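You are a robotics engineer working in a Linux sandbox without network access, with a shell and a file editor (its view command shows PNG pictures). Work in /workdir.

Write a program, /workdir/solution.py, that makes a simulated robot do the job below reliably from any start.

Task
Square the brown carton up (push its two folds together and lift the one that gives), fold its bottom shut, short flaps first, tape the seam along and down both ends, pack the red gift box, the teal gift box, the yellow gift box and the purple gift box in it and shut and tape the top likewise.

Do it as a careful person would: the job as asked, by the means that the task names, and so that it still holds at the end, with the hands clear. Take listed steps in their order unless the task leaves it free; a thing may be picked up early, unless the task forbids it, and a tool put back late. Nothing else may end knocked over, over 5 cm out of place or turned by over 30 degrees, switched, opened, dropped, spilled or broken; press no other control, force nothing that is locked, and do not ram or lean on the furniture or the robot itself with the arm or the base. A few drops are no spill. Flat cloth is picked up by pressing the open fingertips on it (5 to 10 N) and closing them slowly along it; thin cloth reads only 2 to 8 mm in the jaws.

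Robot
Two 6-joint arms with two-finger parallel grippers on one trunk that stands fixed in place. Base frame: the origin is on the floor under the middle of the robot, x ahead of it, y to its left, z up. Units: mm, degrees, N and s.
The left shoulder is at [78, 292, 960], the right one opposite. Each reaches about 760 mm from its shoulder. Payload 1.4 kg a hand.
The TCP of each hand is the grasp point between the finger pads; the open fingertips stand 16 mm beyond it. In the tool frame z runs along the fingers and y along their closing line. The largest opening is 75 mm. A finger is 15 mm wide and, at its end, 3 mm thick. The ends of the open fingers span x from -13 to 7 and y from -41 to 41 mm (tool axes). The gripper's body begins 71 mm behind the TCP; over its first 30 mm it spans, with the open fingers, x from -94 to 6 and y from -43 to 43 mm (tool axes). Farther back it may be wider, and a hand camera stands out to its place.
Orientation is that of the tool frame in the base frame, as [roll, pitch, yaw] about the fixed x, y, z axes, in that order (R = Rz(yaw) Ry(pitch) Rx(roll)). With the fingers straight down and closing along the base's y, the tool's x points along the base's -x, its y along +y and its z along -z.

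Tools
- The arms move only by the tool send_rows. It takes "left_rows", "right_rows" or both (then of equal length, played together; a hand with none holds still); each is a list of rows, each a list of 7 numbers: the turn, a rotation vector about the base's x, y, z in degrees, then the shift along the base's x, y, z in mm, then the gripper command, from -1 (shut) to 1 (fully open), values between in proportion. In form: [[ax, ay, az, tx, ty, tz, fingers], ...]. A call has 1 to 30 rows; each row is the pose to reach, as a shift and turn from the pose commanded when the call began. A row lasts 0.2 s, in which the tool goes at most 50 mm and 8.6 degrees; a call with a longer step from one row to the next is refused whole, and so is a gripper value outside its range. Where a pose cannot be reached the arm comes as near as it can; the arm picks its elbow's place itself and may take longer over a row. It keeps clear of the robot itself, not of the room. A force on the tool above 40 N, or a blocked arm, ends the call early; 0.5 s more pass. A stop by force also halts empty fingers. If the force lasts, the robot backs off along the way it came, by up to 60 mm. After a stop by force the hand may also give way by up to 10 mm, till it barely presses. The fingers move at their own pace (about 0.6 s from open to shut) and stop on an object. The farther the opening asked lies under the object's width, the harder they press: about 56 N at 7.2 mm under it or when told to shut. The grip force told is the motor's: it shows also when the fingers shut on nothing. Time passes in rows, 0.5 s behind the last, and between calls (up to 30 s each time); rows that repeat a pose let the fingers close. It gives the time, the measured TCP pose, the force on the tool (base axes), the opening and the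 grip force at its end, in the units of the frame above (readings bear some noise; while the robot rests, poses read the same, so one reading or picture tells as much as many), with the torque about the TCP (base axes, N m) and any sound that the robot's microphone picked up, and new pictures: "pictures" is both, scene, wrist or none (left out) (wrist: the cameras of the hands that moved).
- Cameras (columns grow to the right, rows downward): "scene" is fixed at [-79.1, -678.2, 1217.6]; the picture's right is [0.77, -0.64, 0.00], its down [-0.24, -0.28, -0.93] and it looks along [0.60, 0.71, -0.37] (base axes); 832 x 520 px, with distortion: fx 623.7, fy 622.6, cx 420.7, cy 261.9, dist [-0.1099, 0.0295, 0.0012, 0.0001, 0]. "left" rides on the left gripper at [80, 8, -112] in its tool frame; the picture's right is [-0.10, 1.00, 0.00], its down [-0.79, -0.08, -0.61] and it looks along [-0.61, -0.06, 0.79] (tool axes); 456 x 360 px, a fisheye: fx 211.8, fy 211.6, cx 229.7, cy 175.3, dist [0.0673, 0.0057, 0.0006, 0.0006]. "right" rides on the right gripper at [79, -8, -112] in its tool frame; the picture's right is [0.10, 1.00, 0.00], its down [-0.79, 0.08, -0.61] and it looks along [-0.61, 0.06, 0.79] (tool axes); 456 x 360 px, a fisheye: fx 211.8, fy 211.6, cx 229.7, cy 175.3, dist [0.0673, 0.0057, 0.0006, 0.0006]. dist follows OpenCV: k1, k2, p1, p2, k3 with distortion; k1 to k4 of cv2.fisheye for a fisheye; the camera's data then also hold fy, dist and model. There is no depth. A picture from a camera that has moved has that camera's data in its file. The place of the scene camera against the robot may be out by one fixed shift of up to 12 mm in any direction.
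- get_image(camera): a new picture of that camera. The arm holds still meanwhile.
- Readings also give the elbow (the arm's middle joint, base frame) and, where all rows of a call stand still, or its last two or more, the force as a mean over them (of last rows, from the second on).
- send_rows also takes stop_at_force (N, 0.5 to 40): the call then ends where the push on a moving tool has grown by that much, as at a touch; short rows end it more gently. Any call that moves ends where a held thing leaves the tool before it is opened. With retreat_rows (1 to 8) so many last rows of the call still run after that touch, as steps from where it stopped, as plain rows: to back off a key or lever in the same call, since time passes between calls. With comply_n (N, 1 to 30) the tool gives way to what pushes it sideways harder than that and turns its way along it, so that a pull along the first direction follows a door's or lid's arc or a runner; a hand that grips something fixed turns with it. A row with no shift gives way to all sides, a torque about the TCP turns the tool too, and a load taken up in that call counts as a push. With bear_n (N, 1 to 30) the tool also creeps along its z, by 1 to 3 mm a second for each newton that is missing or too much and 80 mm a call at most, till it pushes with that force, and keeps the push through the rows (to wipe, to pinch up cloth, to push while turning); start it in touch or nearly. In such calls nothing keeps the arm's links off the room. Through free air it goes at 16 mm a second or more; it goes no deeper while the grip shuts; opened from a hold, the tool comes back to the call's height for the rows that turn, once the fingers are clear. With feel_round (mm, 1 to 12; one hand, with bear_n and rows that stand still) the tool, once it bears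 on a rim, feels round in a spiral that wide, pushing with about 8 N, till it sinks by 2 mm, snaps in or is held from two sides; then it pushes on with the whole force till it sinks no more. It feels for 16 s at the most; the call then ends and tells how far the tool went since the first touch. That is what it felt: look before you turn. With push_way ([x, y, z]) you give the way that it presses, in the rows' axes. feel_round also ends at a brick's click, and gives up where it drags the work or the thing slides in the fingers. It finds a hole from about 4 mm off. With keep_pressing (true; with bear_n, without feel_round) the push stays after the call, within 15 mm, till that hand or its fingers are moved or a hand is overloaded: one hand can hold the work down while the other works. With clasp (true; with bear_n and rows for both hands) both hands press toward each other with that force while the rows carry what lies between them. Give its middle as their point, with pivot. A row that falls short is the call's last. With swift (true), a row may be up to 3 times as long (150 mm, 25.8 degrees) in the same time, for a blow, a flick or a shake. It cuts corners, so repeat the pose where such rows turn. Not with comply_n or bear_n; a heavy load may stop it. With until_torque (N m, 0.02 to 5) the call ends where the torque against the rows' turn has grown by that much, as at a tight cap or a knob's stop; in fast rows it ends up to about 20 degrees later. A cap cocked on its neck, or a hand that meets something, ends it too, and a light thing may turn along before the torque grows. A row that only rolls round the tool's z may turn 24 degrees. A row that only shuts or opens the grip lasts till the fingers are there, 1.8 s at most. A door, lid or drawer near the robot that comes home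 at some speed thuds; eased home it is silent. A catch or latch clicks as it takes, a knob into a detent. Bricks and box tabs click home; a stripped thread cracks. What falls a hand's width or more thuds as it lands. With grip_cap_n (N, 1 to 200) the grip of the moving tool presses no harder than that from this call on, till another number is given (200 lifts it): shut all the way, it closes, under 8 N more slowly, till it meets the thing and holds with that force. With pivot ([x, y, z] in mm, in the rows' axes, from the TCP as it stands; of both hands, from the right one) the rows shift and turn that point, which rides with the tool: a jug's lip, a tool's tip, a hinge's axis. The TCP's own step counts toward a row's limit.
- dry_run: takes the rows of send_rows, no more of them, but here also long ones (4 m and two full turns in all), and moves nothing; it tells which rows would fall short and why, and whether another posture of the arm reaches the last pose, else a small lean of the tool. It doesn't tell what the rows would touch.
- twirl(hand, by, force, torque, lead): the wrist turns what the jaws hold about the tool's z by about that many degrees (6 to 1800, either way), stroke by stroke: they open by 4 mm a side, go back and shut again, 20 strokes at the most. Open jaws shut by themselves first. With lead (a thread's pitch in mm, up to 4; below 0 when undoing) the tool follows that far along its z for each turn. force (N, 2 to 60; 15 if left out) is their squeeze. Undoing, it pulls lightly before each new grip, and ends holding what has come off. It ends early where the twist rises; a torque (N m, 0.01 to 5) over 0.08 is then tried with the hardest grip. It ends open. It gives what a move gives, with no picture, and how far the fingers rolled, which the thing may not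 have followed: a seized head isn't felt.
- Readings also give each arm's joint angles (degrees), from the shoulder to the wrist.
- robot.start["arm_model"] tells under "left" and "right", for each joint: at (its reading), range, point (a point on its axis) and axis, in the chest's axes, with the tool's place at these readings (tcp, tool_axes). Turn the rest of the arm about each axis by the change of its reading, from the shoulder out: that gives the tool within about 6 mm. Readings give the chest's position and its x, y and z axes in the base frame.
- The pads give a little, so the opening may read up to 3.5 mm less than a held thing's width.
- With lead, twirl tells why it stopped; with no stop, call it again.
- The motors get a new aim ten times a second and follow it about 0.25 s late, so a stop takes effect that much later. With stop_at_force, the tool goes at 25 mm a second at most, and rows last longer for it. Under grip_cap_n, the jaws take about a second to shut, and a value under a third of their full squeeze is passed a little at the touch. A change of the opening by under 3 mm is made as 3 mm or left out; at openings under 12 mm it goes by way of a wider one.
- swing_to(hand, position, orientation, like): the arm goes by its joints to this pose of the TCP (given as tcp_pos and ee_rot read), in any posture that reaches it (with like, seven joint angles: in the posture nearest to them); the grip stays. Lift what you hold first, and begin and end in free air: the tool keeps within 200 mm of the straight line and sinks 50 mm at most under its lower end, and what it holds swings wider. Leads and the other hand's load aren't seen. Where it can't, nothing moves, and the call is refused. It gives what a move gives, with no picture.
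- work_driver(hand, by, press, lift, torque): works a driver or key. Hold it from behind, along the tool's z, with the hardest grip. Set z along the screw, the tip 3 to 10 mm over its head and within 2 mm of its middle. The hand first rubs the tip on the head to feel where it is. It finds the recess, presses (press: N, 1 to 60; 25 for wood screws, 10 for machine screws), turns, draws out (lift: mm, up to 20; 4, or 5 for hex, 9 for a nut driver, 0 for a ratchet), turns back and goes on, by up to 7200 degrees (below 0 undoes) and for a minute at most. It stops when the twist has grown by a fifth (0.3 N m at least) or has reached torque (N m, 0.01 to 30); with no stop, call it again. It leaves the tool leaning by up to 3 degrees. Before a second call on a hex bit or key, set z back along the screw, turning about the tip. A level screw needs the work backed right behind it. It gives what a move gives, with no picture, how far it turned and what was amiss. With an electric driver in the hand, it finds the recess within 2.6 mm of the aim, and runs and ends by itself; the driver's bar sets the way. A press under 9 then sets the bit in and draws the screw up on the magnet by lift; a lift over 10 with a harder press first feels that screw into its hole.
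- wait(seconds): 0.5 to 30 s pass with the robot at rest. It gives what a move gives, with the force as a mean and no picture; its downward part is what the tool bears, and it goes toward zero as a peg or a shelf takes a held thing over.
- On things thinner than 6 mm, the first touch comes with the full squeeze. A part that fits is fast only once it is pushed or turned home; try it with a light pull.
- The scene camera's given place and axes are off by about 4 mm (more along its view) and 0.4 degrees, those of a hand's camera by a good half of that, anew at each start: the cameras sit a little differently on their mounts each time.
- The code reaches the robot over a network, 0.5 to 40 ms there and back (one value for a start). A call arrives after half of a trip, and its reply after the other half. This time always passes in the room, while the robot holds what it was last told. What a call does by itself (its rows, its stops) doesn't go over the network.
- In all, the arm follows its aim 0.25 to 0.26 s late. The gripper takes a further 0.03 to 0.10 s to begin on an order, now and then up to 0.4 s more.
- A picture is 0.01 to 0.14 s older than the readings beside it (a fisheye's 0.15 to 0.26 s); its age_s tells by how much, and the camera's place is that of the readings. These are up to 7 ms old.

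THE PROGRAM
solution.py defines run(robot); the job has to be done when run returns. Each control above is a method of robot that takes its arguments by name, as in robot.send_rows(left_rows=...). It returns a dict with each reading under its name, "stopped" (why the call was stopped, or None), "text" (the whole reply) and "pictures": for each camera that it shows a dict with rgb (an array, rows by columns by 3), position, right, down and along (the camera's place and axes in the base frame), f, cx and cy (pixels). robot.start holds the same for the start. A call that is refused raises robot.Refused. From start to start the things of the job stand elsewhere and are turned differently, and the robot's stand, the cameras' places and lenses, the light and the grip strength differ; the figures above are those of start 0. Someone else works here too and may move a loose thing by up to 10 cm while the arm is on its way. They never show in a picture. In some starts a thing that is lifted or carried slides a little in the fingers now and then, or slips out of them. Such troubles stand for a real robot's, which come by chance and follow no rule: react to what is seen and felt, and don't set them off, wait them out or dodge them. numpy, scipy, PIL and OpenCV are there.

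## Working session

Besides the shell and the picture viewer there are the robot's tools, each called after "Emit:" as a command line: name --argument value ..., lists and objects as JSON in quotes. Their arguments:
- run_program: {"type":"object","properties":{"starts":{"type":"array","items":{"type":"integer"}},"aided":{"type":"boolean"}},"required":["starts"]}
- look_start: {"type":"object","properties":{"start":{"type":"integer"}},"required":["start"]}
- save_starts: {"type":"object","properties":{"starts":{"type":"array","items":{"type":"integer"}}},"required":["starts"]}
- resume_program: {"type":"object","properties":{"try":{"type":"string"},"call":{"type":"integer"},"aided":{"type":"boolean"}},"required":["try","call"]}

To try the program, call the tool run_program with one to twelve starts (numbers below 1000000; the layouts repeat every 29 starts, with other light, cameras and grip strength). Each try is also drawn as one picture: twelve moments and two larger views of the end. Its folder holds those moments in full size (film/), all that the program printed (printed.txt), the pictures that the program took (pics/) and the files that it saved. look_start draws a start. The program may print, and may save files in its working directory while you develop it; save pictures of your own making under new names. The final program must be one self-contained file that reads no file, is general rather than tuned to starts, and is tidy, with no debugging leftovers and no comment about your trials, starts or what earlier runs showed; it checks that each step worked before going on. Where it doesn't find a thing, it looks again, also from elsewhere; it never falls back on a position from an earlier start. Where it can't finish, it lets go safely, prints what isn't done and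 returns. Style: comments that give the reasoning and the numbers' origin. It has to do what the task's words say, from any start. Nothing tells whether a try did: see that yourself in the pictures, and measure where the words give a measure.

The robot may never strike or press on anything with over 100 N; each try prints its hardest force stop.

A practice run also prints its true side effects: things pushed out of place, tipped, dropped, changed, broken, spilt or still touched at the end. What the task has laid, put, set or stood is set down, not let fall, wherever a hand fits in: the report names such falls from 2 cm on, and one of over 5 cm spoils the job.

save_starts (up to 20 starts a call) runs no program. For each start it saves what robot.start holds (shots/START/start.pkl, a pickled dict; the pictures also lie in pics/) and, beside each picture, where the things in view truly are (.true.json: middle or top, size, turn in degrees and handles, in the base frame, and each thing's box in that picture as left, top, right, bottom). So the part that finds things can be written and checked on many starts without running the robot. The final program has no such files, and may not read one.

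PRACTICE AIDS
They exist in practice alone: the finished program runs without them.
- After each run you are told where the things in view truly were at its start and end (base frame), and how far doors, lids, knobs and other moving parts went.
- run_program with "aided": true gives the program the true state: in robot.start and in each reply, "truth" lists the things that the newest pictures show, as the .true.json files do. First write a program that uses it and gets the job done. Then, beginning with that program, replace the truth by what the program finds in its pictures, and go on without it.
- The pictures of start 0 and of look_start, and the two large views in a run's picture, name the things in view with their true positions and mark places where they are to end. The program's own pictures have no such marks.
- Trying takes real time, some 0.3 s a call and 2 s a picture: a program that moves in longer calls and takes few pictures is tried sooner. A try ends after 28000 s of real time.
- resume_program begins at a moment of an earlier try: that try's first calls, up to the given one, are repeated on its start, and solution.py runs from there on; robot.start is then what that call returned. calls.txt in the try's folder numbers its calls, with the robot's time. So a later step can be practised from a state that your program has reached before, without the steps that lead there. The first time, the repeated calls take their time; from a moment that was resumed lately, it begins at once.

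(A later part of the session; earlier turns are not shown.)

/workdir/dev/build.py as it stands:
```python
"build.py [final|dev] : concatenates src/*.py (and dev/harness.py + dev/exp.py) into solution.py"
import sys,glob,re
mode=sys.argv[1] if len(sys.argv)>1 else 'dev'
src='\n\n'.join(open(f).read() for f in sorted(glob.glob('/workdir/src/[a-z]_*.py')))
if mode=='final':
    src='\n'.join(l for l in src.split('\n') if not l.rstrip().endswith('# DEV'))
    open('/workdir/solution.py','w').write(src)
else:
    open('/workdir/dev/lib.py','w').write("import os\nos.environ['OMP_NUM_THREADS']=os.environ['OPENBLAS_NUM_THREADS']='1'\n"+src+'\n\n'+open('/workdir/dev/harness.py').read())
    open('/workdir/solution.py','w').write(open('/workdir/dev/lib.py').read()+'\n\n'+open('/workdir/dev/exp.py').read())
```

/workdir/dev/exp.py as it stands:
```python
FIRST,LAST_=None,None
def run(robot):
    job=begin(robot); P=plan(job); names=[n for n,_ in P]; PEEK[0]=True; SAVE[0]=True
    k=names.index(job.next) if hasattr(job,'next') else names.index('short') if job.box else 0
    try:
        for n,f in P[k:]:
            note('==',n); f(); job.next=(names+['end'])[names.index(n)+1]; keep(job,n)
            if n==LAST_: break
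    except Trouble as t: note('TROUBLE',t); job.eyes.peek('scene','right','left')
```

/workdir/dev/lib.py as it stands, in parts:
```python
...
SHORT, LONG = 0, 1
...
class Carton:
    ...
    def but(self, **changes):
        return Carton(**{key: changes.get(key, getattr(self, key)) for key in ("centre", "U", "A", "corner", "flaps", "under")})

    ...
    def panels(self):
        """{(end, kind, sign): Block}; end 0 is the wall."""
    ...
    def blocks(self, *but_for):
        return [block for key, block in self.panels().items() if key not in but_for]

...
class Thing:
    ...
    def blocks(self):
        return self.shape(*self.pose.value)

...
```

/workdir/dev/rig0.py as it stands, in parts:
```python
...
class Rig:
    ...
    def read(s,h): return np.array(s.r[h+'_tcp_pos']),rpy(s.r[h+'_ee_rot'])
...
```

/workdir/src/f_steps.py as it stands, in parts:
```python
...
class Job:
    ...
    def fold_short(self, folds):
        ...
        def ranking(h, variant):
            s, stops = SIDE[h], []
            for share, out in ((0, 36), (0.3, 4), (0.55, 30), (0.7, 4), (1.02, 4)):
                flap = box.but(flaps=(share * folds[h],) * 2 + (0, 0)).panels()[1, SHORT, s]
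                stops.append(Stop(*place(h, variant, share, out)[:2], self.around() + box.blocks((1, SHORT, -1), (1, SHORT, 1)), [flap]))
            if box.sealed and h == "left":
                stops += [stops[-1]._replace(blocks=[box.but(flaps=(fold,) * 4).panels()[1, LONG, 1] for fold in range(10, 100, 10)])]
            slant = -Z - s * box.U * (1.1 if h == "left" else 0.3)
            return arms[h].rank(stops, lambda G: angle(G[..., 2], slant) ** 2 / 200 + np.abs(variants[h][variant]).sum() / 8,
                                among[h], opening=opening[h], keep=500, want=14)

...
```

```bash
cd /workdir && python3 - <<'E'
p='src/f_steps.py'; s=open(p).read()
s=s.replace('''stops += [stops[-1]._replace(blocks=[box.but(flaps=(fold,) * 4).panels()[1, LONG, 1] for fold in range(10, 100, 10)])]''','''stops[-1].blocks.extend(box.but(flaps=(fold,) * 4).panels()[1, LONG, 1] for fold in range(10, 100, 10))''')
open(p,'w').write(s)
E
python3 dev/build.py; cd dev; python3 map.py "450,490" "-145,-215" "-52," top 2>&1 | tail -4; V=1 python3 map.py "465," "-154," "-52," top | grep "both\|why left" -A5 | head -12| cut -c1-170;  V=1 python3 map.py "465," "-154," "-52," top | grep "both"
```

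```text
450 -145 -52: top:8      
450 -215 -52: top:8      
490 -145 -52: top:8      
490 -215 -52: top:8      
why left 8.5 [[-0.44 0.29 -0.85] [0.49 -0.72 -0.5]]
   0 (346,-60,896) (48,10,133,-23,83,8) m42 c53@1 n60
   1 (383,-107,891) (49,22,119,-21,83,9) m56 c30@14 n60
   2 (385,-110,897) (49,22,117,-19,83,9) m58 c29@14 n60
   3 (399,-129,864) (49,31,113,-23,84,9) m62 c21@14 n60
   4 (403,-133,834) (49,36,113,-29,84,9) m59 c9@14 n33
why left 7.6 [[-0.46 0.32 -0.83] [0.53 -0.65 -0.54]]
   0 (354,-54,896) (49,10,130,-17,87,9) m45 c53@1 n60
   1 (391,-101,891) (49,22,116,-14,88,9) m59 c36@14 n60
   2 (393,-104,897) (49,22,114,-13,88,9) m61 c35@14 n60
   3 (407,-122,864) (49,31,110,-17,88,9) m65 c20@14 n60
   4 (411,-127,834) (49,36,110,-22,88,9) m65 c8@25 n38
both [8.97 0 0 31.97] 8.4 13.3 1.0 3.0 [[-0.46 0.32 -0.83] [0.53 -0.65 -0.54]] [[0.25 -0.96 -0.13] [0.11 0.16 -0.98]]
both [4.98 37 2 32.27] 13.7 15.1 -10.0 10.0 [[-0.82 -0.56 -0.12] [0.49 -0.57 -0.67]] [[-0.36 -0.58 -0.73] [0.27 0.68 -0.68]]
```

```bash
cd /workdir; wc -l src/* dev/*.py; ls
```

```text
   308 src/a_geometry.py
   243 src/b_motion.py
   127 src/c_things.py
   301 src/d_vision.py
   224 src/e_eyes.py
   744 src/f_steps.py
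    21 dev/all.py
    52 dev/base.py
    10 dev/build.py
    62 dev/calfit.py
    22 dev/calfit2.py
    22 dev/col.py
    10 dev/crop.py
    41 dev/em.py
    50 dev/em2.py
    18 dev/em3.py
    21 dev/em4.py
     9 dev/exp.py
    68 dev/fake.py
    15 dev/gs.py
    27 dev/gs2.py
    19 dev/gs3.py
    20 dev/gs4.py
     7 dev/gunkin.py
   140 dev/harness.py
   174 dev/job.py
    31 dev/kin.py
    25 dev/lay.py
     6 dev/layouts.py
  2101 dev/lib.py
    32 dev/map.py
    14 dev/mont.py
    11 dev/ov.py
    15 dev/overlay.py
    87 dev/plan.py
    16 dev/prof.py
    41 dev/rig0.py
   155 dev/rig1.py
     9 dev/t1.py
     6 dev/t10.py
     9 dev/t2.py
    10 dev/t3.py
     7 dev/t4.py
     8 dev/t5.py
     4 dev/t6.py
    13 dev/t7.py
    31 dev/t8.py
    15 dev/t9.py
    13 dev/truecam.py
    75 dev/vw.py
    10 dev/w.py
    29 dev/wide.py
  5528 total
dev
pics
runs
shots
solution.py
src
start0
```

Emit:
resume_program --try "071_start34" --call 430 --aided true

```text
start 34: the program ran to its end; ended at 810 s after 35 calls; force stops 0; side effects: carton left top is still touched; carton back top is still touched; carton front top is still touched; gift purple does not stay where it was left; gift yellow does not stay where it was left; gift red does not stay where it was left; picture: runs/073_start34/film.png
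truly, at the start (base frame, mm): red gift box middle [473.0, 218.0, 786.0], turned -156.0 degrees; brown carton inside top [422.0, -105.0, 818.0], turned -94.0 degrees; teal gift box middle [380.0, 183.0, 786.0], turned -163.0 degrees; yellow gift box middle [509.0, 125.0, 786.0], turned -161.0 degrees; purple gift box middle [415.0, 89.0, 786.0], turned -154.0 degrees; brown carton left bottom flap middle [384.0, -67.0, 748.0], turned to 0.0 degrees (shut 90.0, open 0.0); brown carton front bottom flap middle [378.0, -101.0, 742.0], turned to 0.0 degrees (shut 90.0, open 0.0); gift board middle [444.0, 154.0, 744.0], turned -159.0 degrees; brown carton left wall middle [469.0, -73.0, 748.0], turned to 2.0 degrees (shut 90.0, open 0.0); brown carton back bottom flap middle [367.0, -251.0, 751.0], turned to 0.0 degrees (shut 90.0, open 0.0); brown carton right bottom flap middle [369.0, -286.0, 744.0], turned to -0.0 degrees (shut 90.0, open 0.0); brown carton back wall middle [456.0, -257.0, 751.0], turned to 178.0 degrees (shut 90.0, open 0.0); brown carton left top flap middle [554.0, -79.0, 748.0], turned to 0.0 degrees (shut 90.0, open 0.0); brown carton right wall middle [453.0, -293.0, 744.0], turned to 2.0 degrees (shut 90.0, open 0.0); brown carton front top flap middle [555.0, -114.0, 742.0], turned to 0.0 degrees (shut 90.0, open 0.0); brown carton back top flap middle [544.0, -264.0, 751.0], turned to 0.0 degrees (shut 90.0, open 0.0)
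truly, at the end (base frame, mm): brown carton middle [525.0, -110.0, 801.0], turned -53.0 degrees; red gift box middle [432.0, -177.0, 783.0], turned -143.0 degrees; teal gift box middle [390.0, -118.0, 787.0], turned -144.0 degrees; yellow gift box middle [490.0, -125.0, 788.0], turned -143.0 degrees; purple gift box middle [451.0, -73.0, 792.0], turned 36.0 degrees; brown carton left top flap middle [416.0, -98.0, 835.0], turned to 102.3 degrees (shut 90.0, open 0.0); brown carton front top flap middle [500.0, -129.0, 877.0], turned to 44.3 degrees (shut 90.0, open 0.0); brown carton left wall middle [395.0, -66.0, 797.0], turned to 90.9 degrees (shut 90.0, open 0.0); brown carton right top flap middle [506.0, -215.0, 843.0], turned to 89.4 degrees (shut 90.0, open 0.0); brown carton back wall middle [401.0, -201.0, 792.0], turned to 89.1 degrees (shut 90.0, open 0.0); brown carton back top flap middle [389.0, -210.0, 879.0], turned to -14.9 degrees (shut 90.0, open 0.0); brown carton left bottom flap middle [420.0, -95.0, 750.0], turned to 89.7 degrees (shut 90.0, open 0.0); brown carton back bottom flap middle [434.0, -176.0, 744.0], turned to 90.0 degrees (shut 90.0, open 0.0); brown carton right wall middle [531.0, -244.0, 796.0], turned to 90.9 degrees (shut 90.0, open 0.0); gift board middle [444.0, 154.0, 744.0], turned -159.0 degrees; carton leaflet middle [818.0, -96.0, 873.0], turned -98.0 degrees
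truly, parts that move: brown carton left bottom flap turns from 90 (shut) to 0 (open) degrees: 0 at the start, 0 to 89.9 on the way, 89.7 at the end; brown carton front bottom flap turns from 90 (shut) to 0 (open) degrees: 0 at the start, 0 to 0 on the way, 0 at the end; brown carton left wall turns from 90 (shut) to 0 (open) degrees: 2 at the start, 2 to 90.9 on the way, 90.9 at the end; brown carton back bottom flap turns from 90 (shut) to 0 (open) degrees: 0 at the start, 0 to 90.1 on the way, 90 at the end; brown carton right bottom flap turns from 90 (shut) to 0 (open) degrees: -0 at the start, -0 to 89.9 on the way, 89.9 at the end; brown carton back wall turns from 90 (shut) to 0 (open) degrees: 178 at the start, 89.1 to 178 on the way, 89.1 at the end; brown carton left top flap turns from 90 (shut) to 0 (open) degrees: 0 at the start, 0 to 102.4 on the way, 102.3 at the end; brown carton right wall turns from 90 (shut) to 0 (open) degrees: 2 at the start, 2 to 90.9 on the way, 90.9 at the end
```

```bash
cd /workdir; cat src/a_geometry.py
```

```text
from collections import namedtuple
from functools import lru_cache

import cv2
import numpy as np
from scipy.ndimage import map_coordinates
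from scipy.optimize import least_squares
from scipy.spatial.transform import Rotation

# ---------------------------------------------------------------- geometry (mm, degrees, N)

X, Y, Z = np.eye(3)
ZERO = np.zeros(3)
TABLE = 740.0


class Trouble(Exception):
    """A step did not go as planned."""


def sind(a):
    return np.sin(np.radians(a))


def cosd(a):
    return np.cos(np.radians(a))


def norm(v):
    return np.linalg.norm(v, axis=-1)


def unit(v):
    v = np.asarray(v, float)
    return v / norm(v)[..., None]


def wrap(a, period=360):
    return (a + period / 2) % period - period / 2


def angle(a, b):
    return np.degrees(np.arccos(np.clip((unit(a) * unit(b)).sum(-1), -1, 1)))


def heading(v):
    return np.degrees(np.arctan2(v[1], v[0]))


def turn(rotvec):
    return Rotation.from_rotvec(rotvec, degrees=True).as_matrix()


def rotvec(R):
    return Rotation.from_matrix(R).as_rotvec(degrees=True)


def about(axis, a):
    """Turn about the base's axis number 0, 1 or 2; a may be an array."""
    i, j = (axis + 1) % 3, (axis + 2) % 3
    R = np.zeros(np.shape(a) + (3, 3))
    R[..., axis, axis] = 1
    R[..., i, i] = R[..., j, j] = cosd(a)
    R[..., j, i], R[..., i, j] = sind(a), -sind(a)
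    return R


def yawed(a):
    return about(2, a)


def frame(z, x):
    """The orientation with this z axis whose x axis comes nearest to x."""
    z = unit(z)
    x = unit(x - z * np.dot(x, z))
    return np.array([x, np.cross(z, x), z]).T


def between(a, b, f):
    return a + (b - a) * f


def ease(f):
    f = np.clip(f, 0, 1)
    return f * f * (3 - 2 * f)


def shortfall(value, want):
    return np.maximum(0, want - value) ** 2


class Guess:
    """Numbers to be fitted to pictures, believed to lie within `spread` of where they start."""

    def __init__(self, value, spread):
        self.value, self.mean, self.spread = (np.array(v, float) for v in (value, value, spread))


class Block:
    """A cuboid, for keeping clear of things."""

    def __init__(self, centre, axes, size):
        self.centre, self.axes, self.half = np.array(centre, float), axes, np.array(size) / 2
        self.top = self.centre[2] + np.abs(axes[2]) @ self.half

    def distance(self, columns):
        centre, axes, half = (v.astype(columns.dtype) for v in (self.centre, self.axes, self.half))
        d = np.abs(axes.T @ (columns - centre[:, None])) - half[:, None]
        return np.sqrt((np.maximum(d, 0) ** 2).sum(0)) + np.minimum(d.max(0), 0)


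# ---------------------------------------------------------------- the arms' model

# Links and ranges as robot.start["arm_model"] gives them; its third joint is a dummy.
SIDE = {"left": -1, "right": 1}
OTHER = {"left": "right", "right": "left"}
LOW = np.array([-148, -88, 20, -88, 2, -118.0])  # the elbow is straight at 14
HIGH = np.array([173, 118, 175, 88, 178, 118.0])
UPPER_ARM, FOREARM, WRIST = np.array([0, 0, 264.0]), np.array([-60, 0, 245.0]), np.array([0.25, 0, 74.26])
HAND = np.array([44, 0, 166.0])  # from the last joint to the TCP
TIP = np.array([0, 0, 16.0])
DOWN = np.diag([-1.0, 1, -1])

# The motors are springs (N m per radian: their torque over their lag). Behind the motors, unseen by
# the readings, the gears give way (degrees per N m) and have play (degrees), as the cameras show.
STIFFNESS = np.array([80, 80, 80, 10, 10, 10.0])
GIVE = np.array([0.057, 0.057, 0.057, 0.4, 0.4, 0.4])
PLAY = np.array([0, 0, 0, 0.13, 0.16, 0])


@lru_cache
def hand_balls(h, opening):
    """The hand as balls (x, y, z, radius) in the tool frame, fingertips first.

    The fingers are wedges with a hollow -x side that thicken from 3 to 25 mm; then come the
    gripper's plate, its motor, and the camera on its bracket."""
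    balls = []
    for z, back, thick in ((13, -6, 3), (4, -12, 4), (-6, -19, 7), (-16, -27, 10), (-29, -37, 16), (-42, -50, 22), (-57, -78, 25)):
        r = max(thick / 2, 3)
        across = np.linspace(back, 6 - r, int((6 - r - back) / max(1.3 * r, 7)) + 1 + (z < 10))
        balls += [(x, s * (opening + thick) / 2, z, r) for x in across for s in (-1, 1)]
    balls += [(x, y, -78, 11) for x in (-84, -64, -44, -24, -4) for y in (-34, 0, 34)] + [(-82, 0, -96, 14)]
    balls += [(-44, 0, z, 31) for z in (-108, -137, -166)]
    balls += [(5, 0, -130, 12), (30, 0, -135, 12), (55, 0, -135, 12), (86, -8 * SIDE[h], -120, 20)]
    return np.array(balls, float)


TIPS, FINGERS = 12, len(hand_balls("left", 0)) - 23  # balls of the last 25 mm, and of the whole fingers


def clearance(balls, blocks, enough=60.0):
    """Least distance of each set of balls from the blocks, up to `enough`."""
    flat = balls.reshape(-1, 4).T.astype(np.float32)
    least = np.full(flat.shape[1], enough, np.float32)
    for block in blocks:
        close = np.flatnonzero(flat[2] - flat[3] < block.top + enough)
        least[close] = np.minimum(least[close], block.distance(flat[:3, close]) - flat[3, close])
    return least.reshape(balls.shape[:-1]).min(-1).astype(float)


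def gap(a, b):
    """Least distance between two bodies; the thin fingertips are left out."""
    a, b = (v[..., v.reshape(-1, *v.shape[-2:])[0, :, 3] >= 5, :] for v in (a, b))
    a, b = ((v - [400, 0, 950, 0]).astype(np.float32) for v in (a, b))
    square = a[..., :3] @ np.swapaxes(-2 * b[..., :3], -1, -2)
    square += (a[..., :, None, :3] ** 2).sum(-1) + 1
    square += (b[..., None, :, :3] ** 2).sum(-1)
    return ((np.sqrt(square) - a[..., :, None, 3]).min(-2) - b[..., 3]).min(-1).astype(float)


def spread_orientations():
    """Tool orientations 5 degrees apart in direction (down to slightly up) and 12 in roll."""
    k = np.arange(900) + 0.5
    z, a = k / 720 - 1, k * 137.508
    directions = np.c_[np.sqrt(1 - z * z) * cosd(a), np.sqrt(1 - z * z) * sind(a), z]
    return np.concatenate([frame(d, np.array([-1, 0, -1.01])) @ yawed(np.arange(0, 360, 12)) for d in directions])


ORIENTATIONS = spread_orientations()
JITTER = turn(np.random.default_rng(0).normal(0, 3.5, (200, 3)) * (np.arange(200) > 0)[:, None])

# A place on a planned path: where the tool point is, how the hand has turned since the path's
# start, and the blocks to keep clear of there: all of the hand, and all but its fingers.
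Stop = namedtuple("Stop", "at turn blocks near opening", defaults=(np.eye(3), (), (), 0))
Choice = namedtuple("Choice", "R cost room balls variant")


class Arm:
    """An arm's kinematics. `mounting` is its shoulder's shift, and its tilt about x and y."""

    def __init__(self, hand, tilt=0.0):
        self.hand, self.side = hand, SIDE[hand]
        self.mounting = Guess([0, 0, 0, 0, tilt], [4, 4, 5, 0.5, 0.6])
        self.offset = Guess(np.zeros(6), [0.8, 0.8, 0.8, 3.5, 1.5, 3.5])  # true joint angles minus readings

    def shoulder(self):
        """Its place and axes. A shift makes up for the wrist's offset: the TCP is never read far wrong."""
        *shift, roll, pitch = self.mounting.value
        return np.array([60 + 4.4 * self.offset.value[3], -300.0 * self.side, 960]) + shift, about(0, roll) @ about(1, pitch)

    def chain(self, q):
        """For joint angles (..., 6): points on the joints, their axes, the TCP and its orientation."""
        s, (origin, tilt) = self.side, self.shoulder()
        base = tilt @ yawed(s * q[..., 0])
        upper, fore, wrist = (base @ about(1, q[..., 1:k].sum(-1)) for k in (2, 3, 4))
        R = wrist @ about(0, s * (q[..., 4] - 90)) @ yawed(s * q[..., 5])
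        links = [0 * base[..., 0], 20.26 * base[..., 0], upper @ UPPER_ARM, fore @ FOREARM, wrist @ WRIST, 0 * base[..., 0]]
        points = origin + np.cumsum(np.stack(links, -2), -2)
        axes = np.stack([s * base[..., 2]] + [base[..., 1]] * 3 + [s * wrist[..., 0], s * R[..., 2]], -2)
        return points, axes, points[..., 5, :] + R @ HAND, R

    def forward(self, q):
        return self.chain(q)[2:]

    def inverse(self, p, R):
        """Joint angles for TCP poses, and how far they stay from the limits (below 0: out of reach)."""
        s, (origin, tilt) = self.side, self.shoulder()
        c = (p - R @ HAND - origin) @ tilt
        swing = np.degrees(np.arctan2(c[..., 1], c[..., 0]))
        M = yawed(-swing) @ tilt.T @ R
        pitch = wrap(np.degrees(np.arctan2(M[..., 0, 2], M[..., 2, 2])) - 110) + 110
        w = about(1, pitch) @ WRIST
        out, up = np.hypot(c[..., 0], c[..., 1]) - 20.26 - w[..., 0], c[..., 2] - w[..., 2]
        a, b, d = norm(UPPER_ARM), norm(FOREARM), np.hypot(out, up)
        bend = np.arccos(np.clip((d * d - a * a - b * b) / (2 * a * b), -1, 1))
        lift = np.degrees(np.arctan2(out, up) - np.arctan2(b * np.sin(bend), a + b * np.cos(bend)))
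        elbow = np.degrees(bend + np.arctan2(-FOREARM[0], FOREARM[2]))
        lean = -np.degrees(np.arcsin(np.clip(M[..., 1, 2], -1, 1)))
        roll = np.degrees(np.arctan2(M[..., 1, 0], M[..., 1, 1]))
        q = np.stack([s * swing, lift, elbow, pitch - lift - elbow, 90 + s * lean, s * roll], -1)
        read = q - self.offset.value
        return q, np.minimum(np.minimum(read - LOW, HIGH - read).min(-1), (a + b - d) / 2)

    def jacobian(self, q, point):
        """Motion of a tool point (m) and turn of the tool per radian of each joint, one joint a row."""
        points, axes, p, R = self.chain(q)
        return np.hstack([np.cross(axes, p + R @ point - points) / 1000, axes])

    def beyond(self, q, torque=0):
        """How far the joints stand beyond their readings while the motors add this torque."""
        points, axes, p, R = self.chain(q)
        weights = ((2, (points[1] + points[2]) / 2, 11.8), (3, (points[2] + points[3]) / 2, 9.8), (5, points[4], 4.9), (6, p + R @ [-35, 0, -110], 7.8))
        load = sum(np.cross(axes, points - centre)[:, 2] * weight / 1000 * (np.arange(6) < k) for k, centre, weight in weights) - torque
        return self.offset.value + GIVE * load + PLAY * np.tanh(load / 0.03)

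    def body(self, q, opening=0, held=()):
        """Hand, held thing and arm as balls (..., n, 4) in the base frame."""
        points, axes, p, R = self.chain(q)
        hand = np.vstack([hand_balls(self.hand, opening), *held])
        _, root, elbow, wrist, last, _ = np.moveaxis(points, -2, 0)
        motor = self.side * axes[..., 4, :]
        arm = [last - 72 * motor, last - 40 * motor, (last + wrist) / 2]
        arm += [wrist + f * (elbow - wrist) for f in np.arange(6) / 5] + [elbow + f * (root - elbow) for f in (0.25, 0.5)]
        centres = np.concatenate([p[..., None, :] + hand[:, :3] @ np.swapaxes(R, -1, -2), np.stack(arm, -2)], -2)
        radii = np.r_[hand[:, 3], 35, 33, 33, 36, 34, 34, 34, 34, 42, 38, 38]
        return np.concatenate([centres, np.broadcast_to(radii[:, None], centres.shape[:-1] + (1,))], -1)

    def rank(self, stops, prefer, among=ORIENTATIONS, point=TIP, opening=0, want=12, other=None, keep=800):
        """Orientations for a path, best first: liked by prefer, well in reach and clear of things."""
        cost = prefer(among)
        among, cost = among[cost < cost.min() + 200], cost[cost < cost.min() + 200]
        solved = [self.inverse(s.at - s.turn @ among @ point, s.turn @ among) for s in stops]
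        margin = np.min([m for _, m in solved], 0)
        cost = cost + shortfall(margin, 16) / 15 + 5 * shortfall(margin, 7)
        best = np.argsort(cost)[:keep]
        balls = np.stack([self.body(q[best], s.opening or opening) for s, (q, _) in zip(stops, solved)], 1)
        room = np.min([np.minimum(clearance(balls[:, k, TIPS:], s.blocks), clearance(balls[:, k, FINGERS:], s.near))
                       for k, s in enumerate(stops)], 0)
        if other is not None:
            room = np.minimum(room, gap(balls, other).min(1) - 12)
        cost = cost[best] + shortfall(room, want) / 8
        order = np.argsort(cost)
        if WHY[0]: why(self, stops, among[best][order][0], point, opening, cost[order[0]])  # DEV
        return Choice(among[best][order], cost[order], np.minimum(room, margin[best] - 4)[order], balls[order], np.zeros(len(order)))

    def choose(self, stops, prefer, **options):
        rough = self.rank(stops, prefer, **options)
        fine = self.rank(stops, prefer, **dict(options, among=JITTER @ rough.R[0]))
        note('choose', self.hand, fine.cost[0], fine.room[0], fine.R[0].T[[0, 2]].round(2).tolist())  # DEV
        if fine.room[0] < -3:
            raise Trouble(f"the {self.hand} hand finds no room to work")
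        return fine.R[0]


TOLD = {h: Arm(h) for h in SIDE}  # the arms as the robot itself reckons them


def merged(rankings):
    """One ranking from {variant of the path: its ranking}."""
    fields = [np.concatenate(f) for f in zip(*(r._replace(variant=r.variant + v) for v, r in rankings.items()))]
    order = np.argsort(fields[1])
    return Choice(*(f[order] for f in fields))


def choose_both(left, right, want=28):
    """From two rankings over paths played together, the best pair that keeps the arms apart."""
    total = left.cost[:150, None] + right.cost[:150]
    best = (np.inf,)
    for i, j in zip(*np.unravel_index(np.argsort(total, axis=None)[:2500], total.shape)):
        if total[i, j] >= best[0]:
            break
        apart = gap(left.balls[i], right.balls[j]).min()
        best = min(best, (total[i, j] + shortfall(apart, want) / 8, i, j, apart))
    _, i, j, apart = best
    note('both', best, left.room[i], right.room[j], left.variant[i], right.variant[j], left.R[i].T[[0, 2]].round(2).tolist(), right.R[j].T[[0, 2]].round(2).tolist())  # DEV
    if min(left.room[i], right.room[j], apart - 12) < -3:
        raise Trouble("the two hands find no room to work together")
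    return {"left": left.R[i], "right": right.R[j]}, {"left": left.variant[i], "right": right.variant[j]}
```

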